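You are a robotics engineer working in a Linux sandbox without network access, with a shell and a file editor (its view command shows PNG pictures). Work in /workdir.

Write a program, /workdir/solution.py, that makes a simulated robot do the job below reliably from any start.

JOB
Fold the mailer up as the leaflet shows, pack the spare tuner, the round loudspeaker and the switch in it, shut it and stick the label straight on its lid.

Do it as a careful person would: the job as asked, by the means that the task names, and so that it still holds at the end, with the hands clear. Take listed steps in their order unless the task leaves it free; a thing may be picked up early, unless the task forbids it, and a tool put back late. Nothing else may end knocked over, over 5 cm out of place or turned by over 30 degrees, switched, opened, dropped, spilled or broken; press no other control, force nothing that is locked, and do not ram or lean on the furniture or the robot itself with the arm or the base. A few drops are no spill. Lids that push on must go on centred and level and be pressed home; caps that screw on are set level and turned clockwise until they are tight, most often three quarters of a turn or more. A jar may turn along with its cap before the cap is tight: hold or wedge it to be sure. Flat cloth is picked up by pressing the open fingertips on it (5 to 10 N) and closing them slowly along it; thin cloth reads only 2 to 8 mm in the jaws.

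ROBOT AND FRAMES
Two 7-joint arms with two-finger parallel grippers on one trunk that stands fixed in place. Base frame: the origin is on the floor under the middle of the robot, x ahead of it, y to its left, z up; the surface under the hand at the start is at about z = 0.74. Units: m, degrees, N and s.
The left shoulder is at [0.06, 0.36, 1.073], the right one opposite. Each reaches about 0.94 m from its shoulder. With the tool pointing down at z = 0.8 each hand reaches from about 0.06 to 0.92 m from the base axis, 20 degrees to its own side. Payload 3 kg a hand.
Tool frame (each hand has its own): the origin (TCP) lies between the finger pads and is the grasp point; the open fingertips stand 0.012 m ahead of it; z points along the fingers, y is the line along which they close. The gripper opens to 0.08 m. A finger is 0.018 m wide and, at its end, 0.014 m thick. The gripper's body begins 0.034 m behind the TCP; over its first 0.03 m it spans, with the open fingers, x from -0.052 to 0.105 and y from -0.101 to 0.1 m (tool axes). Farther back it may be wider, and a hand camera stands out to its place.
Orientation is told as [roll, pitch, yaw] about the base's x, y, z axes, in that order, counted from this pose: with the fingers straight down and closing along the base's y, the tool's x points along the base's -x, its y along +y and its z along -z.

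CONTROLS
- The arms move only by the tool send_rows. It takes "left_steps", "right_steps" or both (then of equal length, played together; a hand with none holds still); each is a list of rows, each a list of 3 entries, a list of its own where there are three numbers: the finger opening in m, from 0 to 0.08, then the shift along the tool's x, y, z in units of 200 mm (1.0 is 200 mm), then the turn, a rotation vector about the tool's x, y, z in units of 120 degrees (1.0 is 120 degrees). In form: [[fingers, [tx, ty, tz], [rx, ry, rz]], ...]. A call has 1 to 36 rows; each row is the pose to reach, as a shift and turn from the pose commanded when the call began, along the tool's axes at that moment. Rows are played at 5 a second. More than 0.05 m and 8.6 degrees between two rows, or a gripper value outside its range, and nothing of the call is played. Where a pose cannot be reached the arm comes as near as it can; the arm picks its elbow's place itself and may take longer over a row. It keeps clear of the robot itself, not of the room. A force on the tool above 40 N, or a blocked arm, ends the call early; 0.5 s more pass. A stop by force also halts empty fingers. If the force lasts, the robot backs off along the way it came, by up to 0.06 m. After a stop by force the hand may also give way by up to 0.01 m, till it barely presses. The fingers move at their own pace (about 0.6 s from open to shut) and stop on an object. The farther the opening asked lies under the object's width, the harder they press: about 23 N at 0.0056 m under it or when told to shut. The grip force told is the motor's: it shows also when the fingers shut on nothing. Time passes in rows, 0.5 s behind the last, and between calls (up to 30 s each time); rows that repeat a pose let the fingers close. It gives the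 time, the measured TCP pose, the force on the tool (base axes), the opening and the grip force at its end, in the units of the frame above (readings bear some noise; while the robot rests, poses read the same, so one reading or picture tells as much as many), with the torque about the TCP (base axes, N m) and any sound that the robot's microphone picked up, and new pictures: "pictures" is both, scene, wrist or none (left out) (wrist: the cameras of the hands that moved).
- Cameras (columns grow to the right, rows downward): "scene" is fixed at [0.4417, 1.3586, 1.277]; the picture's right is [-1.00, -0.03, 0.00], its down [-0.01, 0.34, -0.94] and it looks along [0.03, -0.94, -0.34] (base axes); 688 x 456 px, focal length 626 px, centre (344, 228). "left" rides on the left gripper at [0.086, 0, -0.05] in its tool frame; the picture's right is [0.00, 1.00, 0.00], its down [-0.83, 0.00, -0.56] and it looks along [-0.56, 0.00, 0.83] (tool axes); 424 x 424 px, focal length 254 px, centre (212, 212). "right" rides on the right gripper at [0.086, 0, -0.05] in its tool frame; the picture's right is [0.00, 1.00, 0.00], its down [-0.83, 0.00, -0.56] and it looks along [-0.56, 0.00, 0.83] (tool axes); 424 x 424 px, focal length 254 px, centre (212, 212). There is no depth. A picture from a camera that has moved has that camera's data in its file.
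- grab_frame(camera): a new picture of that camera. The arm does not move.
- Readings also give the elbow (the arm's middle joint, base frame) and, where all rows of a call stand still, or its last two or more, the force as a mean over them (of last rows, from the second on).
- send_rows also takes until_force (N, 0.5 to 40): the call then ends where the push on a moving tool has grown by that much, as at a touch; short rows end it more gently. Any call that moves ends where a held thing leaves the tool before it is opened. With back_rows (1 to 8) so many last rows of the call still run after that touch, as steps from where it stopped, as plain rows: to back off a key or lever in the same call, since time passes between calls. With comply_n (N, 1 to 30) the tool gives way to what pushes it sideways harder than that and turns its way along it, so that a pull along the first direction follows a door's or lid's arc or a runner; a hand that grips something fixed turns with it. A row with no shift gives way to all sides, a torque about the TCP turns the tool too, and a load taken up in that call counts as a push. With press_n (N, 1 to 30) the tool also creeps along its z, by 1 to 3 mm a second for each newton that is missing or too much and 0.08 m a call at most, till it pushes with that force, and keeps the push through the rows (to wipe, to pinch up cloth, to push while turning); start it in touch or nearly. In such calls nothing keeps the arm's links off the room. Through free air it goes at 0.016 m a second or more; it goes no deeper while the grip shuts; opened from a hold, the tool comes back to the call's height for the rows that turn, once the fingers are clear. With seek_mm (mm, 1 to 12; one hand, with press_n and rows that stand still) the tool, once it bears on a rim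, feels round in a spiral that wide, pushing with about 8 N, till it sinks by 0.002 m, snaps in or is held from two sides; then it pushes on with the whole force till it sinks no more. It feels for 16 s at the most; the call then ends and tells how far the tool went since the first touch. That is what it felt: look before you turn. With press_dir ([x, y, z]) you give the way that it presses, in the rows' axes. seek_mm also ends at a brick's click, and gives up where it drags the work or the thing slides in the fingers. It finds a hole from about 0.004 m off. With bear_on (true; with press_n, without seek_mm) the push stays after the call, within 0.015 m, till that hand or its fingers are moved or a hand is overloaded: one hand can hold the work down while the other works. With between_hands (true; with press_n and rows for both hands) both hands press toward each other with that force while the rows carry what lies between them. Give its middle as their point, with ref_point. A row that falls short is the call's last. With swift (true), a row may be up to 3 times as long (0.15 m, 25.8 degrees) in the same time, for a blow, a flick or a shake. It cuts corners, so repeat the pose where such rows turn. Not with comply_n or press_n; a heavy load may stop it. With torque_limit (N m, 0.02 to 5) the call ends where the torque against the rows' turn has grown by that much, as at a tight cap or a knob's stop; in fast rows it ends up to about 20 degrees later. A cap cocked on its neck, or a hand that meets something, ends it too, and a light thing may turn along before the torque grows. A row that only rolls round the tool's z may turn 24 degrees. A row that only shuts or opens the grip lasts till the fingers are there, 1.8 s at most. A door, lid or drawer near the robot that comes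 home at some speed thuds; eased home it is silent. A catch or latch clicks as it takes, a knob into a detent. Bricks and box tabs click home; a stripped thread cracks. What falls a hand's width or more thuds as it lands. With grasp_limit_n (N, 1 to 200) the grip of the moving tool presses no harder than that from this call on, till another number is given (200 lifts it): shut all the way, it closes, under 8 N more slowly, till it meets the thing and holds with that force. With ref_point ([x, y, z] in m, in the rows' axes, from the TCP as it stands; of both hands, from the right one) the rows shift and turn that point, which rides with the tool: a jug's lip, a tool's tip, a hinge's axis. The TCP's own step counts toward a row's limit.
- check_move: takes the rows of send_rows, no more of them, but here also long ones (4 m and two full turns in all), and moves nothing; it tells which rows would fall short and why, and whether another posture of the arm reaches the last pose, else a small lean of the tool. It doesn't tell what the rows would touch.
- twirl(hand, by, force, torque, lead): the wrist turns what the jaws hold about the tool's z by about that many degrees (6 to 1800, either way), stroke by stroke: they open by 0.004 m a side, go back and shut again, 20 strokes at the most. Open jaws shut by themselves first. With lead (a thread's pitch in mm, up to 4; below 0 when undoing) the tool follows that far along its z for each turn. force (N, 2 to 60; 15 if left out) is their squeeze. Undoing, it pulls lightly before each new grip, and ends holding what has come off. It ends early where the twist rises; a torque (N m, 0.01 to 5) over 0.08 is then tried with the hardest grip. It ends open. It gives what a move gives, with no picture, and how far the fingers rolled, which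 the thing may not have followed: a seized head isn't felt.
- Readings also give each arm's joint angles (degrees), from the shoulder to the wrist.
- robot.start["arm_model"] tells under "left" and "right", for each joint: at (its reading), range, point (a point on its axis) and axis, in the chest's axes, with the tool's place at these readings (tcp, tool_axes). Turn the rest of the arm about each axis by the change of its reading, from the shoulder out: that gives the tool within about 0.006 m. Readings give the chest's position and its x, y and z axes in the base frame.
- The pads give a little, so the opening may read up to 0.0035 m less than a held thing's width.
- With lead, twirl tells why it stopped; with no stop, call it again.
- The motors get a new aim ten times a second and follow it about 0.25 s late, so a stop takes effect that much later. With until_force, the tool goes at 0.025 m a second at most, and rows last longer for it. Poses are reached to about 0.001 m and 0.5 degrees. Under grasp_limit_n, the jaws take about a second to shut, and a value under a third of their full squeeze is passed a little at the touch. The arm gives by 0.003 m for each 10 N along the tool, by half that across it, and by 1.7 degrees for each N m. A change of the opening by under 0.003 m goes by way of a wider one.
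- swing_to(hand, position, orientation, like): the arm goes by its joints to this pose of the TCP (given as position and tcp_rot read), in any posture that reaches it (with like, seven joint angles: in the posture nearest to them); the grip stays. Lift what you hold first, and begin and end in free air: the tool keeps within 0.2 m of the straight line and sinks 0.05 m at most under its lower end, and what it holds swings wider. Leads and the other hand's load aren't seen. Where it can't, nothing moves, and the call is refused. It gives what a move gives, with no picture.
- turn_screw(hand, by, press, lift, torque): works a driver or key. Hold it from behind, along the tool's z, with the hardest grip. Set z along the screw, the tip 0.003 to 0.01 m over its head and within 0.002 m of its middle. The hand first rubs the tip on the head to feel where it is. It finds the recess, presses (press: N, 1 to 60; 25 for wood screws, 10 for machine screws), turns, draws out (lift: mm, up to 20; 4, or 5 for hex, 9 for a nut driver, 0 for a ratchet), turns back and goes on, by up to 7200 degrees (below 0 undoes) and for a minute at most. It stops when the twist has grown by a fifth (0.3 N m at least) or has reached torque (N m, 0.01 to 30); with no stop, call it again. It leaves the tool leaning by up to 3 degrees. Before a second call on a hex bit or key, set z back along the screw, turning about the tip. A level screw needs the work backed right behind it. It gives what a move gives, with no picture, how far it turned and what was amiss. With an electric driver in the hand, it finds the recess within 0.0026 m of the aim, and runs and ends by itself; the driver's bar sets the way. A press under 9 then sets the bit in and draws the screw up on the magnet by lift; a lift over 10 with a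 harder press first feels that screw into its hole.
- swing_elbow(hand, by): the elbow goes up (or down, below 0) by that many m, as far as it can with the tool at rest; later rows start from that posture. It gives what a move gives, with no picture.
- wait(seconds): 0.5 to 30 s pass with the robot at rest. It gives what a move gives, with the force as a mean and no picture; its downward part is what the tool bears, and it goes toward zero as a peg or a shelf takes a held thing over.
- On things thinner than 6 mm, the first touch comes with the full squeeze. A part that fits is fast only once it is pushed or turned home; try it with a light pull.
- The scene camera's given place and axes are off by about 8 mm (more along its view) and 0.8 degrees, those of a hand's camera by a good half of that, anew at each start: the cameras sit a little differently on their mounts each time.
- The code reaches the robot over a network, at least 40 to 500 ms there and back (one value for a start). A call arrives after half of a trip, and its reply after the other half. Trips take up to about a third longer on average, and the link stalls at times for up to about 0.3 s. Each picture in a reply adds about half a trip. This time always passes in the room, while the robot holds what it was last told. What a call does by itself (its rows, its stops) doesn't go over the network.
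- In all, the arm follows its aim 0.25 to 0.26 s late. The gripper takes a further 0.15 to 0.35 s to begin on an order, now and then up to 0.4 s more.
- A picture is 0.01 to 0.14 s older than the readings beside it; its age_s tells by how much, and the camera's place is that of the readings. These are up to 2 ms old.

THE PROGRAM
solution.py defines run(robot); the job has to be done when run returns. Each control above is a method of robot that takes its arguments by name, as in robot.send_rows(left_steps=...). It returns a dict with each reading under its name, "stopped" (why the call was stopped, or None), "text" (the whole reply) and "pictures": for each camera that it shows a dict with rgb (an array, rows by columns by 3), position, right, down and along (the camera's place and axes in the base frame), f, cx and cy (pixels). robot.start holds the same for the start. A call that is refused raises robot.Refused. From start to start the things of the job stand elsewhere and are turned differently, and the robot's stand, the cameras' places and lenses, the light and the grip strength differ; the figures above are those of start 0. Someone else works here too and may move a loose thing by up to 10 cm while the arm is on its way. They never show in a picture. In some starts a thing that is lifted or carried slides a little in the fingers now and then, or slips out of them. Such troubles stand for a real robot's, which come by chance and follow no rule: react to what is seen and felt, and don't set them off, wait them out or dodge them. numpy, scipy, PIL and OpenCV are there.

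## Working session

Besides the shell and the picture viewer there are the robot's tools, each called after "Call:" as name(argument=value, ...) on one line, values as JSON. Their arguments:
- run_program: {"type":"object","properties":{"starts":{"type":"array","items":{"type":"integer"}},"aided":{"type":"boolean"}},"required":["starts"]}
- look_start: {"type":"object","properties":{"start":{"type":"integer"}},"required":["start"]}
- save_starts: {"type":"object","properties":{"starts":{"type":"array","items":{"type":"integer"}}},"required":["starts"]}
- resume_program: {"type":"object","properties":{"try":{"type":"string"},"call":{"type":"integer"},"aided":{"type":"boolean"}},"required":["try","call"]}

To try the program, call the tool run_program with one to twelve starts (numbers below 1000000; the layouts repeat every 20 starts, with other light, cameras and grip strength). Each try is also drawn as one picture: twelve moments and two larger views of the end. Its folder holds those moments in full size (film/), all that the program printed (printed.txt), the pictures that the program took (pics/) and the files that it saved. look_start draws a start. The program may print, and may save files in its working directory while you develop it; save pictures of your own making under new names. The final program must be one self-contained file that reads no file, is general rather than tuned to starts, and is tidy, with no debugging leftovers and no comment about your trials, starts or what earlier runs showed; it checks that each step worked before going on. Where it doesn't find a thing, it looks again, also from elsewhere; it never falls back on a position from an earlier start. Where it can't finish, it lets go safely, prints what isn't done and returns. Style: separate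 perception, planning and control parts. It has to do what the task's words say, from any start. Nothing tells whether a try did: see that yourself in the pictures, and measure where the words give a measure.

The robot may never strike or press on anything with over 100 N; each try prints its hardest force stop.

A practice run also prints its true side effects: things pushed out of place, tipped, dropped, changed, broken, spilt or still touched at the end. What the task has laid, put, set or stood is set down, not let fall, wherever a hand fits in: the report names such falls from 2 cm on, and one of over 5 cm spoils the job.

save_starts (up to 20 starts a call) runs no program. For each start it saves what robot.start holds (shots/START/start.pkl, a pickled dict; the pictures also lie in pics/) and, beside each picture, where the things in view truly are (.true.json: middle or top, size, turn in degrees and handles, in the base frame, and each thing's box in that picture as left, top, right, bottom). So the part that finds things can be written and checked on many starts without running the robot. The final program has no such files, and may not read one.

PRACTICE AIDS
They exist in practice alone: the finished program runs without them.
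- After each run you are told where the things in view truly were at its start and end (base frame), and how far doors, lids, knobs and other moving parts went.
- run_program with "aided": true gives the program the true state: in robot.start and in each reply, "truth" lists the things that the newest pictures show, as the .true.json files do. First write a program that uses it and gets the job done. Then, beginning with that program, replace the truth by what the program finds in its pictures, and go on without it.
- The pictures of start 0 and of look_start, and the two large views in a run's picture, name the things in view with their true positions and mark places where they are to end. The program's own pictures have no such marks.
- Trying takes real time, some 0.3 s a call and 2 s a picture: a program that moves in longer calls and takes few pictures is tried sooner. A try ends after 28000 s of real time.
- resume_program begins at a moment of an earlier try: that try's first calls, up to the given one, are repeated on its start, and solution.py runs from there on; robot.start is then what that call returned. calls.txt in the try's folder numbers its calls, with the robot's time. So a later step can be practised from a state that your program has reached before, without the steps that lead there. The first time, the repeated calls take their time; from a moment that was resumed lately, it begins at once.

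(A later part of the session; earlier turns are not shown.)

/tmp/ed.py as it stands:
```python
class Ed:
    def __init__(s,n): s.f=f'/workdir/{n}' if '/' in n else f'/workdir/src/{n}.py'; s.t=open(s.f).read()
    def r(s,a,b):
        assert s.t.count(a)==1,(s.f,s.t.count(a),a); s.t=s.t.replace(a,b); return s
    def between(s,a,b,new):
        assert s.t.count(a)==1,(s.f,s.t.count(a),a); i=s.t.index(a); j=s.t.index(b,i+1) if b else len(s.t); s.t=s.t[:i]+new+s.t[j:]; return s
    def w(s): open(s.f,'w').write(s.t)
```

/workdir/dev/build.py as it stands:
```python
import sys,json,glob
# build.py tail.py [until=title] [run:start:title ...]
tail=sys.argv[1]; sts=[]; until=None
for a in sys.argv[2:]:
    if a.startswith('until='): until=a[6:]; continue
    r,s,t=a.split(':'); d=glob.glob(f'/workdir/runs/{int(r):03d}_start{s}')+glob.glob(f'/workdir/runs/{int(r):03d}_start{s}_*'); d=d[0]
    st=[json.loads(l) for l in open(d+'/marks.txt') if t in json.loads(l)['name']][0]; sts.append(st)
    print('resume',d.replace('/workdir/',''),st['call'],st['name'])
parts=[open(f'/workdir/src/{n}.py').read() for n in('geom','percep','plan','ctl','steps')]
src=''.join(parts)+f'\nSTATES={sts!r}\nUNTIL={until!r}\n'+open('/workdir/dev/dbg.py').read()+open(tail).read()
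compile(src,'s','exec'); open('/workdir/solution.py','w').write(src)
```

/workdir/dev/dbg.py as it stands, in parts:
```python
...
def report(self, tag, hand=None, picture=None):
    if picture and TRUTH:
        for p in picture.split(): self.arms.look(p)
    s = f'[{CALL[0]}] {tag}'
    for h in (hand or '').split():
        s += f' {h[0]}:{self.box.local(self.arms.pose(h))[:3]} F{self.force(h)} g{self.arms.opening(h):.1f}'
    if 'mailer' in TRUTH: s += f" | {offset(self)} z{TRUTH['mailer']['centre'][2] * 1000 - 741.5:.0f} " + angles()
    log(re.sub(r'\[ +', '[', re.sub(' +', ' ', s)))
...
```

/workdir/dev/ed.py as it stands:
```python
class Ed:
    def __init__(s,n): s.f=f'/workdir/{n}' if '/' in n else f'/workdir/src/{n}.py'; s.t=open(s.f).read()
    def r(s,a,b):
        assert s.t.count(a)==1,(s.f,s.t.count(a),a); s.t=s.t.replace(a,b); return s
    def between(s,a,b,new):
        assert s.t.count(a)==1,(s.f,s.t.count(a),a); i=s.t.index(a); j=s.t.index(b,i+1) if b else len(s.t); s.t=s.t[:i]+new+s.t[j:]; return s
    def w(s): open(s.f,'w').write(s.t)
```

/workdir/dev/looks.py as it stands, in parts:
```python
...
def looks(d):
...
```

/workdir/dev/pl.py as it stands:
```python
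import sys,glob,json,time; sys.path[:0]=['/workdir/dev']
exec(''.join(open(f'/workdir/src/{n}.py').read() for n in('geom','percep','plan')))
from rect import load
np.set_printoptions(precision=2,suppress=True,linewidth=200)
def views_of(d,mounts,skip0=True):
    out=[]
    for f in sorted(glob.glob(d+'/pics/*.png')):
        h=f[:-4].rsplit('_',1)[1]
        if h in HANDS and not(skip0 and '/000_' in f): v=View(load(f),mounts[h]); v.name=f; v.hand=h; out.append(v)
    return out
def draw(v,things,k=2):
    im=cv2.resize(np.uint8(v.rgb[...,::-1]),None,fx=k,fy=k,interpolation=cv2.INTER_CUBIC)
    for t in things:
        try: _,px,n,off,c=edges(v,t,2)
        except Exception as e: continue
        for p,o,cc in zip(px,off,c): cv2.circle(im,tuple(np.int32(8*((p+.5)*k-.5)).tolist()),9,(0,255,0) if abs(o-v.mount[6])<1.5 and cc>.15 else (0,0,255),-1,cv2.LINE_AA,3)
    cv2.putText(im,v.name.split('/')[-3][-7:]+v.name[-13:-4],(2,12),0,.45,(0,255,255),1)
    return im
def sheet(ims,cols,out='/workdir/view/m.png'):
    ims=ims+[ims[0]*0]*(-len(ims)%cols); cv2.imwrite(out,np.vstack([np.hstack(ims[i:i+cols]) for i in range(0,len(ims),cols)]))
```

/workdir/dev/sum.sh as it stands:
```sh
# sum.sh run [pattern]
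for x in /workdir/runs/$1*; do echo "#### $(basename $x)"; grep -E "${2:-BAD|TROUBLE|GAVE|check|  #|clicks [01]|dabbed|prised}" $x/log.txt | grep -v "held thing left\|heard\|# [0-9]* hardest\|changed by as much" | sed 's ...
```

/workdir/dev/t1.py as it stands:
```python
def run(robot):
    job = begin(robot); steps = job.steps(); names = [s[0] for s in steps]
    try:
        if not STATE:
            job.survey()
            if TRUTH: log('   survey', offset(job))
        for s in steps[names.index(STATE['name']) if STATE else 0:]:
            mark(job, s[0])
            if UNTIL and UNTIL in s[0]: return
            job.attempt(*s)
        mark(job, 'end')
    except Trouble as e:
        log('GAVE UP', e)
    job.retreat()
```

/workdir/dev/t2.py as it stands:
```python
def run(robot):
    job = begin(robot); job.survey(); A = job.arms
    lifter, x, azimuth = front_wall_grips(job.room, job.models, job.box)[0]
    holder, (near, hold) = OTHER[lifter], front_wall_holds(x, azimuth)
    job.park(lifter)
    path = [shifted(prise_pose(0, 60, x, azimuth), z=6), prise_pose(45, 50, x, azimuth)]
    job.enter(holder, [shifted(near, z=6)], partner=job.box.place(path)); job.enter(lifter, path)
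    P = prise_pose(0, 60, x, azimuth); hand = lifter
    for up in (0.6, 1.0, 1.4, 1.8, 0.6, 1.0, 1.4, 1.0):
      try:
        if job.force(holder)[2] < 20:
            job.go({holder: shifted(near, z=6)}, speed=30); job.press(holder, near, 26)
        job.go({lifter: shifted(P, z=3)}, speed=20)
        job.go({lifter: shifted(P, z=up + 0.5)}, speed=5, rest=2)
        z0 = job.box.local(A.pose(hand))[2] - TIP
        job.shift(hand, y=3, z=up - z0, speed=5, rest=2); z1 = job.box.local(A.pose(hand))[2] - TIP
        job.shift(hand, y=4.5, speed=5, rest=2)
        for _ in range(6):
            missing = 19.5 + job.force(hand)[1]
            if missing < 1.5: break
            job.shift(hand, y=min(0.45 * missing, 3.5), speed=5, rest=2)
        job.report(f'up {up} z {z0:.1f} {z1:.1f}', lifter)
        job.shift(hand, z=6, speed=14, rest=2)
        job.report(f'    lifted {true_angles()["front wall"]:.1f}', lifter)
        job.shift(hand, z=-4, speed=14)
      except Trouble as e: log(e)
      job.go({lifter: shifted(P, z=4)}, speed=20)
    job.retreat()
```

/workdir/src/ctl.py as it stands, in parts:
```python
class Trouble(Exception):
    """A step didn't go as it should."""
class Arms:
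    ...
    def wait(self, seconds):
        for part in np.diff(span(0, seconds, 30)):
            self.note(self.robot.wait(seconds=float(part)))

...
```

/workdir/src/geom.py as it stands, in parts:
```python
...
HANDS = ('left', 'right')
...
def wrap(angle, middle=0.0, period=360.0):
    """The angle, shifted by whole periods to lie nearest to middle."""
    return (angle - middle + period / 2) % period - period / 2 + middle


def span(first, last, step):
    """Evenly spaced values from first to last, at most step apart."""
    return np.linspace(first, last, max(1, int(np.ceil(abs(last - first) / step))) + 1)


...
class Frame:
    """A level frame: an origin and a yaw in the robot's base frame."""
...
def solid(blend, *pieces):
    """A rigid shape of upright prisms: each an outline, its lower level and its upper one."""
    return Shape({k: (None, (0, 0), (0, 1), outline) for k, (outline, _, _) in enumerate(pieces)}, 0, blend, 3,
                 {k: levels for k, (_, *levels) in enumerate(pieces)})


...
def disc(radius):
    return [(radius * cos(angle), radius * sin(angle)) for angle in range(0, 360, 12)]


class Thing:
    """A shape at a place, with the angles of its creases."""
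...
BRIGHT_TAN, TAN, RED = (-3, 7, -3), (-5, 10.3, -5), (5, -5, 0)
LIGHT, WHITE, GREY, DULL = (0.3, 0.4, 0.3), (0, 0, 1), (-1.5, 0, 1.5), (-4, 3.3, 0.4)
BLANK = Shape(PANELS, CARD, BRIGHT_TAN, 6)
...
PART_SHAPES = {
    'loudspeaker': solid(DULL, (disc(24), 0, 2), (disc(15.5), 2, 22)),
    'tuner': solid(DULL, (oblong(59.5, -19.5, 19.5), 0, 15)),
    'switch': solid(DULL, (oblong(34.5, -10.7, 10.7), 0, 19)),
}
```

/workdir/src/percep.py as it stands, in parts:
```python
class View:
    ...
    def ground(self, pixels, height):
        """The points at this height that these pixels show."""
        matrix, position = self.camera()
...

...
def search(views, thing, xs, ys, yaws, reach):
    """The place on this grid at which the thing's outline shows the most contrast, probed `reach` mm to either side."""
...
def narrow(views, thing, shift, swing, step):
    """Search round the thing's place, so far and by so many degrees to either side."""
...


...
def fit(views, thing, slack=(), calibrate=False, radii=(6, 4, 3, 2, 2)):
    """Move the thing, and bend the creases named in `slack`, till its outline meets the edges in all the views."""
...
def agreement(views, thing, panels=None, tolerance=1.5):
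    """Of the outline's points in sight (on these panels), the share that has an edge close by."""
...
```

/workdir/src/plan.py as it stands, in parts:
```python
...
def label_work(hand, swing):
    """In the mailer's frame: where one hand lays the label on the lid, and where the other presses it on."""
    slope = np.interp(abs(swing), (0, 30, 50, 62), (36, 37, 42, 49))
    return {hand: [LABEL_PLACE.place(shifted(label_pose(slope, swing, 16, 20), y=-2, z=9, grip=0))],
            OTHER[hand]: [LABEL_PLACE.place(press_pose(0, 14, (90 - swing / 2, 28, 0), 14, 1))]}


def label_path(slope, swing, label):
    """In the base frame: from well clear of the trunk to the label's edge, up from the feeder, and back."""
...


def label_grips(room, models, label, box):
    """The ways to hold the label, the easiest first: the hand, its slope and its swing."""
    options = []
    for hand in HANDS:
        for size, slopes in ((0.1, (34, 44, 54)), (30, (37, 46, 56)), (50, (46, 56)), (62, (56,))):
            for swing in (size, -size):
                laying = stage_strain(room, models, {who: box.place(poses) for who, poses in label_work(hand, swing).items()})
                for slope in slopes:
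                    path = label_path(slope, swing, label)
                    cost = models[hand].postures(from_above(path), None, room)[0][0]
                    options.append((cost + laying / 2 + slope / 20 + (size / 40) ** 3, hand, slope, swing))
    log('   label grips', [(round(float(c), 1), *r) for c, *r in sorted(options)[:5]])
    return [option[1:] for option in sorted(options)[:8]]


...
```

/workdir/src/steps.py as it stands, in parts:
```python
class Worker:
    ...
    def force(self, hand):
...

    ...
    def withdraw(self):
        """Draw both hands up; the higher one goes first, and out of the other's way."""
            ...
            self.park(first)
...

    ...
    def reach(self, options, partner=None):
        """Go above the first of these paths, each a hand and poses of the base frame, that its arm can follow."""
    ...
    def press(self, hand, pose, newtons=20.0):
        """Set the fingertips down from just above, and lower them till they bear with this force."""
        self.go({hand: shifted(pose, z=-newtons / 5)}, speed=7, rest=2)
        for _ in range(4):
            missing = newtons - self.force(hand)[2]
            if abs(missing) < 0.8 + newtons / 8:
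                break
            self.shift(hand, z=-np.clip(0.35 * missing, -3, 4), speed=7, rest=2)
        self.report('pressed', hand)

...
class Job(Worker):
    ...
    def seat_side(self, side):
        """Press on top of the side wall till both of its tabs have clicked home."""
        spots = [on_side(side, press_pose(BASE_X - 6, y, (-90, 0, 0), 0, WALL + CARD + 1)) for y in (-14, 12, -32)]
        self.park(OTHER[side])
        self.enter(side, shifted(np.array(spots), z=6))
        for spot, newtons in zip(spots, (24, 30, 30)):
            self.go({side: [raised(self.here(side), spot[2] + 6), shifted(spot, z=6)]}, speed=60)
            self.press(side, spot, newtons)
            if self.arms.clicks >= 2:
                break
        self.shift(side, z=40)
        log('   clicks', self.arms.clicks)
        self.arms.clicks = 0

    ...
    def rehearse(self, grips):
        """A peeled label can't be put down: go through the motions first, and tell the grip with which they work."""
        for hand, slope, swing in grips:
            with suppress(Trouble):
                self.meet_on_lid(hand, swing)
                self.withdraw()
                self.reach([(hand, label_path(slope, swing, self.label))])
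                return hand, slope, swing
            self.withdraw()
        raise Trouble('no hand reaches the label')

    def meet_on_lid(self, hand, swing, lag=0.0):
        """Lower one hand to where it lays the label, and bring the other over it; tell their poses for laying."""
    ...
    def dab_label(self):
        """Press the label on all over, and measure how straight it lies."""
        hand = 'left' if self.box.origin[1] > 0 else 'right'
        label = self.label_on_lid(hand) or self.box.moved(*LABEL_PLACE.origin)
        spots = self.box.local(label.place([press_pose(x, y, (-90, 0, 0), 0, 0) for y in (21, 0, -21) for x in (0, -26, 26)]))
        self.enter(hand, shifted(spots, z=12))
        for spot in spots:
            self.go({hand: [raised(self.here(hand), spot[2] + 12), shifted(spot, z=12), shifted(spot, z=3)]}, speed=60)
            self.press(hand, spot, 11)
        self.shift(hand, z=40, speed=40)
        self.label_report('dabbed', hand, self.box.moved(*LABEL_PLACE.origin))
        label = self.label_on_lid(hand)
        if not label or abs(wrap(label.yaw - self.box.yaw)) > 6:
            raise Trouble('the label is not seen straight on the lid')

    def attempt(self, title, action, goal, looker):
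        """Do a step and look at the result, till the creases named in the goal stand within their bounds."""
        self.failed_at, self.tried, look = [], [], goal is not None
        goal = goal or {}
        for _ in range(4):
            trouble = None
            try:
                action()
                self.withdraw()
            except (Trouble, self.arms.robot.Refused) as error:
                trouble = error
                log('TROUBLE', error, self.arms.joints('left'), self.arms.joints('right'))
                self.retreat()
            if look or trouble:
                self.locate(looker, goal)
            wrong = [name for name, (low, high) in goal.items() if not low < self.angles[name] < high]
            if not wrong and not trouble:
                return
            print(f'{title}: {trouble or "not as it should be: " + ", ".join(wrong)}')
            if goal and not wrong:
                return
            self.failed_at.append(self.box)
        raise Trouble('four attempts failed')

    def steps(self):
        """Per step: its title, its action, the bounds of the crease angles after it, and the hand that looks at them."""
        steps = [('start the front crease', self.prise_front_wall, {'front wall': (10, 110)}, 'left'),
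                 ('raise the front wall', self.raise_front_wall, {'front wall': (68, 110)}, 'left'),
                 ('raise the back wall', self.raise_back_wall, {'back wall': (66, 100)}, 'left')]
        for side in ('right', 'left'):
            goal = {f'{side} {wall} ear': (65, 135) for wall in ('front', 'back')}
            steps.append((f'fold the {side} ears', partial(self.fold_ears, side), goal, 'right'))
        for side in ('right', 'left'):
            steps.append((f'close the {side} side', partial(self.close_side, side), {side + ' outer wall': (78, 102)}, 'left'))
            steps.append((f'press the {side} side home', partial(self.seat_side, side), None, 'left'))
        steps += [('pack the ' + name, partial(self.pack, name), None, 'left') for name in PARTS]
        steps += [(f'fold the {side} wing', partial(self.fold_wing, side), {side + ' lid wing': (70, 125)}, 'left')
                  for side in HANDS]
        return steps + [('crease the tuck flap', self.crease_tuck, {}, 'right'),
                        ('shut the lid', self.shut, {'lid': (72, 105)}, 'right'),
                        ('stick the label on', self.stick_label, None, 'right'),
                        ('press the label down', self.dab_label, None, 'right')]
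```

```bash
cd /workdir && grep -h " laid " runs/07[345]*/log.txt | tr -s ' ' | cut -c1-90 | awk '{$1="";$2="";print}' | head -16; sed -n '/^def narrow/,$p' src/percep.py
```

```text
  laid [ 0.3 -29.3 22.3] F[ 0. -0.1 -0. ] g0.5 label [ 0.9 -1.3 12.5] 0 tilt 14
  laid [ 5. -27.6 27.9] F[ 3.8 -5.3 19.4] g0.5 label [-2.4 -4.8 19.5] 0 tilt 12
  laid [ -4.8 -26.9 21.6] F[-0.2 -0.2 -0.3] g0.3 label [-2. -2.8 13.5] -1 tilt
  laid [ 2.1 -28.2 22.7] F[ 0.2 -0.1 -0.2] g0.1 label [-2.6 2.2 11.5] 1 tilt 10
  laid [ -2.7 -28.8 22.5] F[ 0.2 -0.2 0.2] g0.3 label [-5.2 -2.8 15.5] -1 tilt
  laid [ -4.5 -26.8 20.9] F[-0.1 -0.1 -0.1] g0.4 label [ 1. -1.9 13.5] 1 tilt 1
  laid [ 0.1 -28.6 22.8] F[0.2 0.1 0.4] g0.1 label [292.8 -53.4 19.5] 11 tilt 0
  laid [ -0.1 -29.1 23.1] F[-0.3 -0.1 -0.3] g0.5 label [ 0.5 -3.7 13.5] 0 tilt
  laid [ -1. -29.5 23.3] F[-0. -0. -0.3] g0.0 label [265.4 -83.1 19.5] -45 tilt
  laid [ 0.5 -29.1 22.9] F[-0. 0.4 0.2] g0.5 label [-1.1 -0.9 12.5] -1 tilt 13
  laid [ -4.4 -26. 24.4] F[ 5.1 -3.8 15.2] g0.1 label [450.1 -89.2 19.5] -10 ti
  laid [ -4.3 -25.3 23.8] F[ 3.2 -3.5 13.4] g0.8 label [-5.9 -1.5 17.5] -4 tilt
  laid [ 2.5 -27.9 22.2] F[-0. 0.1 -0.1] g0.0 label [508.1 57. 19.5] 36 tilt 0
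  laid [ 2.6 -27.4 22.6] F[-0.2 -0. 0.1] g0.2 label [-0.4 0.5 13.5] 0 tilt 16 [
def narrow(views, thing, shift, swing, step):
    """Search round the thing's place, so far and by so many degrees to either side."""
    (x, y, _), yaw = thing.frame.origin, thing.frame.yaw
    radius = np.linalg.norm((thing.rims() - thing.frame.origin)[..., :2], axis=2).mean()
    return search(views, thing, span(x - shift, x + shift, step), span(y - shift, y + shift, step),
                  span(yaw - swing, yaw + swing, np.degrees(step / radius)), step)


def edges(view, thing, radius):
    """For the outline's points in sight: their indices, the normals, how far out the edge is, and its contrast."""
    index, pixels, normals = silhouette(view, thing)
    offsets = np.arange(-radius - 3, radius + 3.1, 0.5)
    lines = pixels[:, None] + offsets[:, None] * normals[:, None]
    beside = [lines + side * normals[:, None, ::-1] * (1, -1) for side in (-1.2, 0, 1.2)]
    image = view.channel(thing.shape.blend, 0.7)
    profile = np.mean([sample(image, line) for line in beside], 0)
    colours = np.mean([sample(view.rgb, line) for line in beside], 0)
    contrast = np.nan_to_num(profile[:, 2:-10] - profile[:, 10:-2])
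    rough = (contrast * np.exp(-0.5 * (offsets[6:-6] / (radius + 1)) ** 2)).argmax(1)
    rows, window = np.arange(len(rough))[:, None], rough[:, None] + np.arange(1, 11)
    steep = np.linalg.norm(colours[rows, window + 1] - colours[rows, window], axis=2)
    weight = np.maximum(steep - 0.4 * steep.max(1, keepdims=True), 1e-6) ** 2
    found = (weight * (offsets[window] + 0.25)).sum(1) / weight.sum(1)
    seen = np.isfinite(profile).all(1)
    return ((index[0][seen], index[1][seen]), pixels[seen], normals[seen], found[seen],
            contrast[rows[:, 0], rough][seen])


MOUNT_SPREAD = vec(5, 5, 5, 0.6, 0.6, 0.6, 0.5)


def fit(views, thing, slack=(), calibrate=False, radii=(6, 4, 3, 2, 2)):
    """Move the thing, and bend the creases named in `slack`, till its outline meets the edges in all the views."""
    slack, shape, guess = dict(slack), thing.shape, thing
    mounts = list({id(view.mount): view.mount for view in views}.values()) if calibrate else []
    spread = np.r_[30, 30, 10, list(slack.values()), np.tile(MOUNT_SPREAD, len(mounts))]
    values = np.concatenate([np.zeros(3 + len(slack)), *mounts])

    def unpack(values):
        angles = {name: guess.angles.get(name, 0.0) + change for name, change in zip(slack, values[3:])}
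        trial = dict(zip(map(id, mounts), values[3 + len(slack):].reshape(-1, len(MOUNT_SPREAD))))
        return Thing(shape, guess.frame.moved(values[0], values[1], 0, values[2]), {**guess.angles, **angles}), trial

    def misfits(values, found):
        thing, trial = unpack(values)
        rims, parts = thing.rims(), []
        for view, (index, pixels, normals, offsets, contrast) in zip(views, found):
            mount = trial.get(id(view.mount), view.mount)
            error = ((view.project(rims[index], mount) - pixels) * normals).sum(1) + mount[6] - offsets
            parts.append(error[contrast > 0.15])
        return np.concatenate([*parts, values / spread])

    for radius in radii:
        found = [edges(view, thing, radius) for view in views]
        values = optimize.least_squares(misfits, values, args=(found,), loss='cauchy', f_scale=radius / 4,
                                        x_scale=spread, diff_step=None, max_nfev=5).x
        thing, trial = unpack(values)
        for mount in mounts:
            mount[:] = trial[id(mount)]
    return thing


def agreement(views, thing, panels=None, tolerance=1.5):
    """Of the outline's points in sight (on these panels), the share that has an edge close by."""
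    close = []
    for view in views:
        index, _, _, offsets, contrast = edges(view, thing, 2)
        chosen = np.isin(thing.shape.owner[index[0]], panels or list(thing.shape.panels))
        close.extend(((np.abs(offsets - view.mount[6]) < tolerance) & (contrast > 0.15))[chosen])
    return sum(close) / (len(close) + 5)


def find_blank(views):
    blank = Thing(BLANK, Frame((450, 0, TABLE), -90))
    blank = search(views, blank, span(250, 700, 10), span(-350, 350, 10), np.arange(0, 360, 5), 10)
    return narrow(views, blank, 12, 5, 4)


def find_board(views):
    board = Thing(BOARD, Frame((500, 350, TABLE), 0))
    board = search(views, board, span(250, 850, 8), span(100, 650, 8), np.arange(0, 180, 5), 8)
    return fit(views, narrow(views, board, 9, 5, 3))


def find_label(views):
    """The label on its feeder; it juts out towards the robot."""
    label = Thing(LABEL, Frame((450, -350, TABLE + FEEDER.thickness), -90))
    label = search(views, label, span(230, 700, 5), span(-620, -50, 5), span(-160, -20, 7), 5)
    return fit(views, narrow(views, label, 6, 7, 2), radii=(4, 3, 2, 2))


def find_leaflet(views):
    leaflet = Thing(LEAFLET, Frame((680, 0, TABLE), -90), {'slab': LEAFLET_SLOPE})
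    leaflet = search(views, leaflet, span(520, 900, 8), span(-320, 320, 10), span(-126, -54, 2), 10)
    return fit(views, narrow(views, leaflet, 12, 2, 4))


def confirm(views, thing, least=0.7):
    """The thing, fitted to these views, if they show it about there."""
    thing = fit(views, thing, radii=(5, 3, 2, 2))
    return thing if agreement(views, thing, tolerance=3) > least else None


def best_bend(views, thing, name):
    """The thing with this crease at the angle that gives its outline the most contrast."""
    images, options = [view.channel(thing.shape.blend, 1.0) for view in views], []
    for angle in range(0, 101, 4):
        bent, score = Thing(thing.shape, thing.frame, {**thing.angles, name: angle}), 0.0
        for view, image in zip(views, images):
            _, pixels, normals = silhouette(view, bent)
            inside, outside = sample(image, [pixels - 3 * normals, pixels + 3 * normals])
            score += np.nansum(np.clip(inside - outside, -0.3, 0.3) - 0.1)
        options.append((score - abs(angle - thing.angles.get(name, 0)) / 100, bent))
    return max(options, key=lambda option: option[0])[1]


def ear_angle(views, mailer, name):
    """An ear that is folded in lies inside the outline, but shows its corrugated rim there; otherwise it counts as flat."""
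    _, _, (way, _), outline = PANELS[name]
    rim = [(way * reach, np.sign(outline[0][1]) * 104, CARD / 2) for reach in span(98, 118, 2)]
    images = [cv2.morphologyEx(np.nan_to_num(view.channel(LIGHT, 0.6)), cv2.MORPH_GRADIENT, np.ones((5, 5))) for view in views]
    options = [(0.25, 0)]
    for angle in range(80, 111, 3):
        points = mailer.frame.to_base(MAILER.bent({name: rim}, {**mailer.angles, name: angle})[name])
        options.append((min(sample(image, view.project(points)[None]).mean() for view, image in zip(views, images)), 95))
    return max(options)[1]


def find_mailer(views, mailer, doubtful):
    """The partly folded mailer: near its last place or, failing that, farther off and with other angles."""
    ears = [name for name in doubtful if name.endswith('ear')]
    doubtful = [name for name in doubtful if name not in ears]
    slack = {name: 5.0 for name in PANELS
             if name in doubtful or mailer.angles.get(name) and not name.endswith(('ear', 'top', 'inner wall'))}
    if 'back wall' in slack:
        slack.update({'lid': 3.0, 'tuck flap': 3.0})
    guesses = [({}, (16, 6, 4)), ({}, (130, 40, 8))]
    guesses += [({name: angle}, (130, 40, 8)) for name in doubtful for angle in (0, 25, 50, 80)]
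    if 'back wall' in doubtful:
        guesses.insert(1, ({'base': 19, 'back wall': 19}, (24, 8, 4)))
    options = []
    for angles, extent in (*guesses, ({}, (260, 90, 9))):
        found = narrow(views, Thing(MAILER, mailer.frame, {**mailer.angles, **angles}), *extent)
        for name in doubtful:
            found = best_bend(views, found, name)
        found = fit(views, found, slack, radii=(9, 6, 4, 3, 2, 2))
        options.append((agreement(views, found), found))
        if options[-1][0] > 0.7:
            break
    found = max(options, key=lambda option: option[0])[1]
    found.angles.update({name: ear_angle(views, found, name) for name in ears})
    return found


def find_part(views, name, middle, reach, level):
    """A part within reach of a point; `level` tells how high the ground is at a place."""
    part = Thing(PART_SHAPES[name], Frame((*middle[:2], level(middle)), 0))
    xs, ys = (span(value - reach, value + reach, 4) for value in middle[:2])
    part = search(views, part, xs, ys, [0] if name == 'loudspeaker' else range(0, 180, 10), 4)
    part.frame.origin[2] = level(part.frame.origin)
    part = confirm(views, narrow(views, part, 6, 10, 2))
    return along_lever(views, part) if part and name == 'switch' else part


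def along_lever(views, switch):
    """The switch with its x axis along its red lever, if it shows one."""
    ends = switch.frame.to_base([[(way * x, 0, 11) for x in range(20, 32, 2)] for way in (1, -1)])
    reds = [sample(view.channel(RED, 0.7), view.project(ends)) for view in views]
    ahead, behind = np.nan_to_num(np.mean(reds, (0, 2)))
    log('   lever %.2f %.2f' % (ahead, behind))
    switch.frame = switch.frame.moved(yaw=180 * (behind > ahead))
    return switch if abs(ahead - behind) > 0.4 else None


def lies_at(view, box, point):
    """Whether something that has not the card's colour lies at this point in the mailer."""
    def colours(middle, half_x, half_y):
        grid = np.stack(np.meshgrid(span(-half_x, half_x, 2), span(-half_y, half_y, 2), 0), -1)[:, :, 0]
        return sample(image, view.project(box.to_base(middle + grid)))

    image = view.channel(DULL, 1)
    log('   lies_at', np.nanpercentile(colours(point, 9, 9) - np.nanmedian(colours((0, 0, CARD), 80, 50)), [25, 50, 75]).round(2).tolist())
    return np.mean(colours(point, 9, 9) > np.nanmedian(colours((0, 0, CARD), 80, 50)) + 0.22) > 0.3


def table_edge(views, axis, places, along):
    """Of these places on an axis, the one where the table's red-brown begins."""
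    points = np.stack(np.meshgrid(places, along, TABLE, indexing='ij'), -1)[:, :, 0][..., [axis, 1 - axis, 2]]
    step = 10 * np.eye(3)[axis]
    gains = []
    for view in views:
        image = view.channel(RED, 1.2)
        gains.append(sample(image, view.project(points + step)) - sample(image, view.project(points - step)))
    gains = np.nan_to_num(np.clip(np.concatenate(gains, 1), -0.3, 0.3)).sum(1)
    return places[gains.argmax()]
```

```bash
cd /workdir && cat dev/looks.py | cut -c1-260; ls runs/075_start16/pics | grep png | tr '\n' ' ' | cut -c1-900; sed -n '1,/^def narrow/p' src/percep.py
```

```text
exec(open('/workdir/dev/pl.py').read())
def looks(d):
    L=[json.loads(l) for l in open(d+'/looks.txt')]; M={h:np.zeros(7) for h in HANDS}; V=views_of(d,M); out=[]; k=0
    for l in L:
        vs=[]
        for p in l['places']:
            while np.linalg.norm(V[k].position-p)>0.01: k+=1
            vs.append(V[k]); k+=1
        for h in HANDS: M[h][:]=l['mounts'][h]
        l['views']=vs; l['T']={n[7:]:t['now'] for n,t in l['truth'].items() if 'now' in t and n.startswith('mailer ')}
        l['guess']=Thing(MAILER,Frame(*l['before']['box']),l['before']['angles']); out.append(l)
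    return out
def short(n): return ''.join(x[0] for x in n.split())
000_left.png 000_right.png 000_scene.png 003_left.png 008_right.png 013_left.png 017_left.png 021_left.png 026_right.png 030_right.png 033_right.png 065_left.png 069_left.png 094_left.png 098_left.png 122_scene.png 150_left.png 153_left.png 184_right.png 188_right.png 221_right.png 224_right.png 250_scene.png 286_left.png 289_left.png 326_scene.png 351_left.png 354_left.png 368_left.png 373_left.png 377_left.png 380_left.png 383_left.png 387_left.png 391_left.png 394_left.png 397_left.png 401_left.png 404_left.png 408_left.png 416_left.png 428_left.png 432_left.png 436_left.png 444_left.png 455_left.png 459_left.png 463_left.png 470_left.png 481_left.png 507_left.png 511_left.png 536_left.png 539_left.png 571_right.png 574_right.png 580_scene.png 586_scene.png 588_scene.png 590_scene.png 604_right.png 607_right.png 610_right.png 617_right.png 637_right.png 639_right.png 694_right.png 696


class View:
    """A hand camera's picture. `mount` is how the camera sits off its told place, and how its blur shifts edges."""

    def __init__(self, picture, mount):
        self.mount = mount
        self.position = 1000 * np.array(picture['position'])
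        self.axes = np.array([picture['right'], picture['down'], picture['along']])
        self.lens = np.array([[picture['f'], 0, picture['cx'] - 0.5], [0, picture['f'], picture['cy'] - 0.5], [0, 0, 1]])
        self.rgb = np.float32(picture['rgb'])
        rows, columns = np.indices(self.rgb.shape[:2])
        self.blind = (rows > 280) & (np.abs(columns - picture['cx']) > 90)
        self.blind[[0, -1]] = self.blind[:, [0, -1]] = True

    def camera(self, mount=None):
        """The projection matrix and the camera's true place."""
        mount = self.mount if mount is None else mount
        return self.lens @ turn(mount[3:6], 1) @ self.axes, self.position + mount[:3] @ self.axes

    def project(self, points, mount=None):
        matrix, position = self.camera(mount)
        scaled = (points - position) @ matrix.T
        return scaled[..., :2] / np.maximum(scaled[..., 2:], 20)

    def ground(self, pixels, height):
        """The points at this height that these pixels show."""
        matrix, position = self.camera()
        rays = np.insert(np.asarray(pixels, float), 2, 1, -1) @ np.linalg.inv(matrix).T
        return position + rays * ((height - position[2]) / rays[..., 2])[..., None]

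    def channel(self, blend, blur):
        """A blend of the log colours; not a number where the fingers are."""
        return np.where(self.blind, np.nan, np.log(cv2.GaussianBlur(self.rgb, (0, 0), blur) + 6) @ np.float32(blend))


def sample(image, pixels):
    pixels = np.float32(pixels)
    return cv2.remap(image, pixels[..., 0], pixels[..., 1], cv2.INTER_LINEAR, borderMode=cv2.BORDER_REPLICATE)


def silhouette(view, thing):
    """The rim points on the thing's outline in this view: their indices, their pixels and the outward normals."""
    pixels = view.project(thing.rims())
    corner = np.clip(pixels.min((0, 1)), -400, 400) - 8
    mask = np.zeros(np.int32(np.clip(pixels.max((0, 1)) - corner + 9, 9, 1200))[::-1], np.uint8)
    for faces in thing.faces():
        lower, upper = np.int32(8 * (view.project(faces) - corner))
        for polygon in (lower, upper, *np.stack([lower, upper, np.roll(upper, 1, 0), np.roll(lower, 1, 0)], 1)):
            cv2.fillPoly(mask, [polygon], 255, shift=3)
    along = pixels[:, 2] - pixels[:, 1]
    normals = along[:, ::-1] * (1, -1) / (np.linalg.norm(along, axis=1, keepdims=True) + 1e-9)
    index, normals = np.tile(np.arange(len(pixels)), 2), np.r_[normals, -normals]
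    face = np.int32(((pixels[index, 1] - pixels[index, 0]) * normals).sum(1) > 0)
    probes = pixels[index, face, None] - corner + normals[:, None] * vec(-2, 2.5, 5)[:, None]
    inside, *outside = sample(mask, probes).T > 127
    keep = inside & ~np.any(outside, 0)
    return (index[keep], face[keep]), pixels[index, face][keep], normals[keep]


def search(views, thing, xs, ys, yaws, reach):
    """The place on this grid at which the thing's outline shows the most contrast, probed `reach` mm to either side."""
    origins = np.stack(np.meshgrid(xs, ys, thing.frame.origin[2]), -1).reshape(-1, 3)
    scores = np.zeros((len(yaws), len(origins)))
    for view in views:
        index, pixels, normals = silhouette(view, thing)
        points = thing.rims()[index]
        outward = view.ground(pixels + normals, points[:, 2]) - points
        outward *= reach / np.linalg.norm(outward, axis=1, keepdims=True)
        probes = thing.frame.to_local([points - outward, points + outward])[:, ::len(points) // 100 + 1]
        image, (matrix, position) = view.channel(thing.shape.blend, 0.7 + reach / 10), view.camera()
        shifts = np.float32(matrix @ (origins - position).T)
        for k, yaw in enumerate(yaws):
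            u, v, w = np.float32(matrix @ yaw_matrix(yaw) @ probes.reshape(-1, 3).T)[..., None] + shifts[:, None]
            w = np.maximum(w, 20)
            inside, outside = np.split(cv2.remap(image, u / w, v / w, cv2.INTER_NEAREST, borderMode=cv2.BORDER_REPLICATE), 2)
            scores[k] += np.nan_to_num(np.clip(inside - outside, -0.4, 0.4)).mean(0)
    k, best = np.unravel_index(scores.argmax(), scores.shape)
    return Thing(thing.shape, Frame(origins[best], yaws[k]), thing.angles)


def narrow(views, thing, shift, swing, step):
```

```bash
cd /workdir && cat dev/pl.py | cut -c1-240; cat > /tmp/c.py <<'E'
exec(open('/workdir/dev/looks.py').read())
d='runs/075_start16'; m=[json.loads(l) for l in open(d+'/marks.txt') if 'pack the loud' in json.loads(l)['name']][0]
M={h:np.array(m['mounts'][h]) for h in HANDS}; V=views_of(d,M)
names=sorted(f for f in os.listdir(d+'/pics') if f.endswith('png') and 'scene' not in f)
print(len(V),len(names),m['board'])
E
python /tmp/c.py
```

```text
import sys,glob,json,time; sys.path[:0]=['/workdir/dev']
exec(''.join(open(f'/workdir/src/{n}.py').read() for n in('geom','percep','plan')))
from rect import load
np.set_printoptions(precision=2,suppress=True,linewidth=200)
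def views_of(d,mounts,skip0=True):
    out=[]
    for f in sorted(glob.glob(d+'/pics/*.png')):
        h=f[:-4].rsplit('_',1)[1]
        if h in HANDS and not(skip0 and '/000_' in f): v=View(load(f),mounts[h]); v.name=f; v.hand=h; out.append(v)
    return out
def draw(v,things,k=2):
    im=cv2.resize(np.uint8(v.rgb[...,::-1]),None,fx=k,fy=k,interpolation=cv2.INTER_CUBIC)
    for t in things:
        try: _,px,n,off,c=edges(v,t,2)
        except Exception as e: continue
        for p,o,cc in zip(px,off,c): cv2.circle(im,tuple(np.int32(8*((p+.5)*k-.5)).tolist()),9,(0,255,0) if abs(o-v.mount[6])<1.5 and cc>.15 else (0,0,255),-1,cv2.LINE_AA,3)
    cv2.putText(im,v.name.split('/')[-3][-7:]+v.name[-13:-4],(2,12),0,.45,(0,255,255),1)
    return im
def sheet(ims,cols,out='/workdir/view/m.png'):
    ims=ims+[ims[0]*0]*(-len(ims)%cols); cv2.imwrite(out,np.vstack([np.hstack(ims[i:i+cols]) for i in range(0,len(ims),cols)]))Traceback (most recent call last):
  File "/tmp/c.py", line 4, in <module>
    names=sorted(f for f in os.listdir(d+'/pics') if f.endswith('png') and 'scene' not in f)
                            ^^
NameError: name 'os' is not defined. Did you mean: 'cos'? Or did you forget to import 'os'?
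```

```bash
cd /workdir && cat > /tmp/c.py <<'E'
exec(open('/workdir/dev/looks.py').read())
d='runs/075_start16'; m=[json.loads(l) for l in open(d+'/marks.txt') if 'pack the loud' in json.loads(l)['name']][0]
M={h:np.array(m['mounts'][h]) for h in HANDS}; V=views_of(d,M); N={int(v.name[-12:-9] if v.hand=='left' else v.name[-13:-10]):v for v in V}
B=Frame(*m['board']); ims=[]
for a,b in((368,373),(377,380),(404,408)):
    vs=[N[a],N[b]]; part=Thing(PART_SHAPES['loudspeaker'],Frame((*B.origin[:2],746),0))
    xs,ys=(span(v-190,v+190,4) for v in B.origin[:2]); p=search(vs,part,xs,ys,[0],4); q=fit(vs,narrow(vs,p,6,10,2),radii=(5,3,2,2))
    print(a,p.frame.origin,q.frame.origin,agreement(vs,q,tolerance=3),[agreement([v],q,tolerance=3) for v in vs])
    if a!=377: ims+=[draw(v,[q],1) for v in vs]
sheet(ims,4)
E
python /tmp/c.py
```

```text
368 [496.17 347.34 746.  ] [492.35 349.   746.  ] 0.688 [np.float64(0.6), np.float64(0.7230769230769231)]
377 [424.92 307.34 746.  ] [424.38 309.55 746.  ] 0.5185185185185185 [np.float64(0.56), np.float64(0.4307692307692308)]
404 [496.17 347.34 746.  ] [495.39 347.11 746.  ] 0.872 [np.float64(0.7538461538461538), np.float64(0.9230769230769231)]
```

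View /workdir/view/m.png

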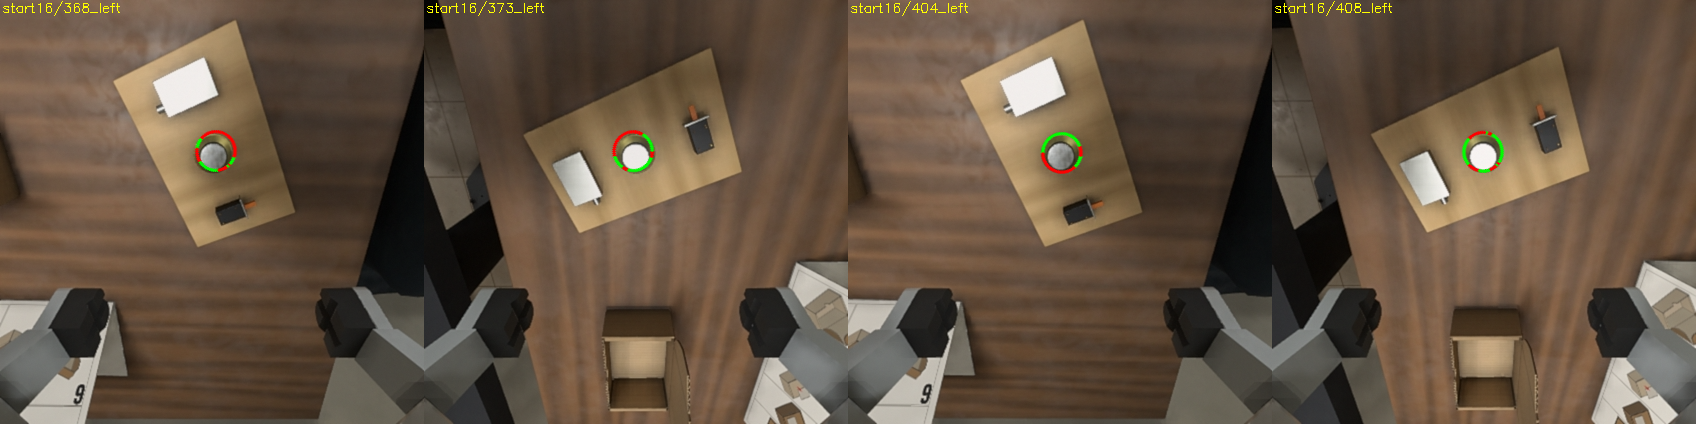

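```bash
cd /workdir && cat > /tmp/c.py <<'E'
exec(open('/workdir/dev/looks.py').read())
log=lambda *a:None
S=[]
for d in sorted(glob.glob('runs/0[67]*')):
    try: m=[json.loads(l) for l in open(d+'/marks.txt') if 'pack the loud' in json.loads(l)['name']][0]
    except Exception: continue
    M={h:np.array(m['mounts'][h]) for h in HANDS}; B=Frame(*m['board'])
    V=[v for v in views_of(d,M) if v.hand=='left' and np.linalg.norm(v.ground([[212,160]],746)[0]-B.origin)<25 and v.position[2]<1150]
    t=[v for k,v in m['truth'].items() if k.endswith('loudspeaker')]
    if len(V)>1 and t: S.append((d[5:],V[:2],B,np.array(t[0]['centre'][:2])*1000))
print([s[0] for s in S])
for bl in (DULL,(-4,3,0.2),(-3.5,2,0.6),(-3,1,1),(-2.5,0,1.5),(-2.5,0,2),(-4.5,3.3,0.4)):
    sh=solid(bl,(disc(24),0,2),(disc(15.5),2,22)); A=[];E=[]
    for n,vs,B,t in S:
        xs,ys=(span(v-190,v+190,4) for v in B.origin[:2]); p=search(vs,Thing(sh,Frame((*B.origin[:2],746),0)),xs,ys,[0],4); q=fit(vs,narrow(vs,p,6,10,2),radii=(5,3,2,2))
        A.append(round(100*agreement(vs,q,tolerance=3))); E.append(round(np.linalg.norm(q.frame.origin[:2]-t)))
    print(bl,A,E)
E
python /tmp/c.py
```

```text
['062_start10', '067_start10', '067_start16', '069_start0', '069_start1', '069_start12', '072_start1', '072_start3', '072_start4', '073_start2', '073_start4', '073_start6', '073_start7', '074_start12', '074_start16', '074_start17', '074_start2', '075_start0', '075_start11', '075_start16', '075_start8']
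(-4, 3.3, 0.4) [87, 86, 88, 86, 88, 87, 86, 88, 90, 83, 85, 89, 80, 83, 88, 85, 80, 87, 81, 69, 88] [1, 1, 1, 1, 2, 0, 2, 3, 2, 1, 3, 1, 1, 1, 2, 0, 1, 2, 1, 4, 1]
(-4, 3, 0.2) [90, 89, 96, 87, 96, 92, 96, 95, 84, 96, 83, 96, 90, 93, 96, 94, 96, 88, 88, 96, 96] [1, 1, 1, 1, 2, 1, 2, 1, 1, 1, 1, 1, 0, 1, 1, 1, 1, 1, 1, 1, 1]
(-3.5, 2, 0.6) [80, 78, 85, 77, 80, 87, 78, 77, 76, 90, 78, 87, 78, 87, 86, 81, 90, 79, 71, 85, 87] [1, 1, 1, 1, 2, 1, 2, 2, 1, 1, 1, 1, 1, 1, 1, 1, 1, 1, 1, 1, 0]
(-3, 1, 1) [79, 78, 77, 70, 76, 81, 73, 74, 68, 79, 69, 75, 43, 77, 76, 71, 78, 73, 71, 75, 82] [2, 2, 2, 1, 2, 1, 2, 1, 2, 1, 1, 1, 10, 1, 1, 1, 1, 1, 1, 1, 1]
(-2.5, 0, 1.5) [60, 60, 46, 64, 44, 43, 45, 58, 47, 51, 51, 50, 51, 45, 52, 42, 51, 62, 48, 45, 65] [78, 3, 11, 78, 11, 73, 82, 73, 5, 77, 9, 7, 78, 75, 10, 80, 4, 76, 87, 11, 2]
(-2.5, 0, 2) [55, 57, 53, 59, 60, 62, 58, 47, 66, 54, 67, 57, 56, 64, 54, 36, 44, 41, 53, 54, 51] [82, 82, 83, 82, 85, 84, 86, 71, 84, 82, 84, 83, 83, 84, 83, 79, 76, 76, 84, 82, 82]
(-4.5, 3.3, 0.4) [95, 90, 96, 88, 96, 92, 96, 93, 84, 96, 83, 96, 94, 94, 96, 95, 95, 88, 89, 96, 96] [1, 1, 1, 1, 2, 1, 2, 1, 0, 1, 1, 1, 0, 1, 1, 1, 1, 1, 1, 1, 0]
```

```bash
cd /workdir && cat > /tmp/e.py <<'E'
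exec(open('/workdir/dev/ed.py').read())
Ed('geom').r("LIGHT, WHITE, GREY, DULL = (0.3, 0.4, 0.3), (0, 0, 1), (-1.5, 0, 1.5), (-4, 3.3, 0.4)","LIGHT, WHITE, GREY, DULL, DIM = (0.3, 0.4, 0.3), (0, 0, 1), (-1.5, 0, 1.5), (-4, 3.3, 0.4), (-4.5, 3.3, 0.4)").r("'loudspeaker': solid(DULL,","'loudspeaker': solid(DIM,").w()
Ed('plan').r(", (50, (46, 56)), (62, (56,))):",", (50, (46, 56))):").r("(0, 30, 50, 62), (36, 37, 42, 49))","(0, 30, 50), (36, 39, 46))").w()
e=Ed('steps')
e.r('''                self.meet_on_lid(hand, swing)
                self.withdraw()
                self.reach([(hand, label_path(slope, swing, self.label))])
                return hand, slope, swing
            self.withdraw()
''','''                self.meet_on_lid(hand, swing)
                if np.linalg.norm(self.force(hand)) < 4:
                    self.withdraw()
                    self.reach([(hand, label_path(slope, swing, self.label))])
                    return hand, slope, swing
            self.withdraw()
''')
e.r('''            self.press(side, spot, newtons)
''','''            self.press(side, spot, newtons)
            self.arms.wait(10)
            self.report('held', side)
''')
e.r('''        steps += [('pack the ' + name''','''        steps.append(('press the right side down again', partial(self.seat_side, 'right'), None, 'left'))
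        steps += [('pack the ' + name''')
e.r("        for _ in range(4):\n            trouble = None","        for _ in range(6):\n            trouble = None").r("'four attempts failed'","'six attempts failed'")
e.r('''        if not label or abs(wrap(label.yaw - self.box.yaw)) > 6:
            raise Trouble('the label is not seen straight on the lid')
''','''        if not label:
            raise Trouble('the label is not seen on the lid')
        if abs(skew := wrap(label.yaw - self.box.yaw)) > 4:
            print(f'not done: the label sticks {abs(skew):.0f} degrees askew')
''')
e.w()
E
python /tmp/e.py; python dev/build.py dev/t1.py;  sed -i 's/|dabbed|prised}/|dabbed|laid}/' dev/sum.sh
```

```text
(no output)
```

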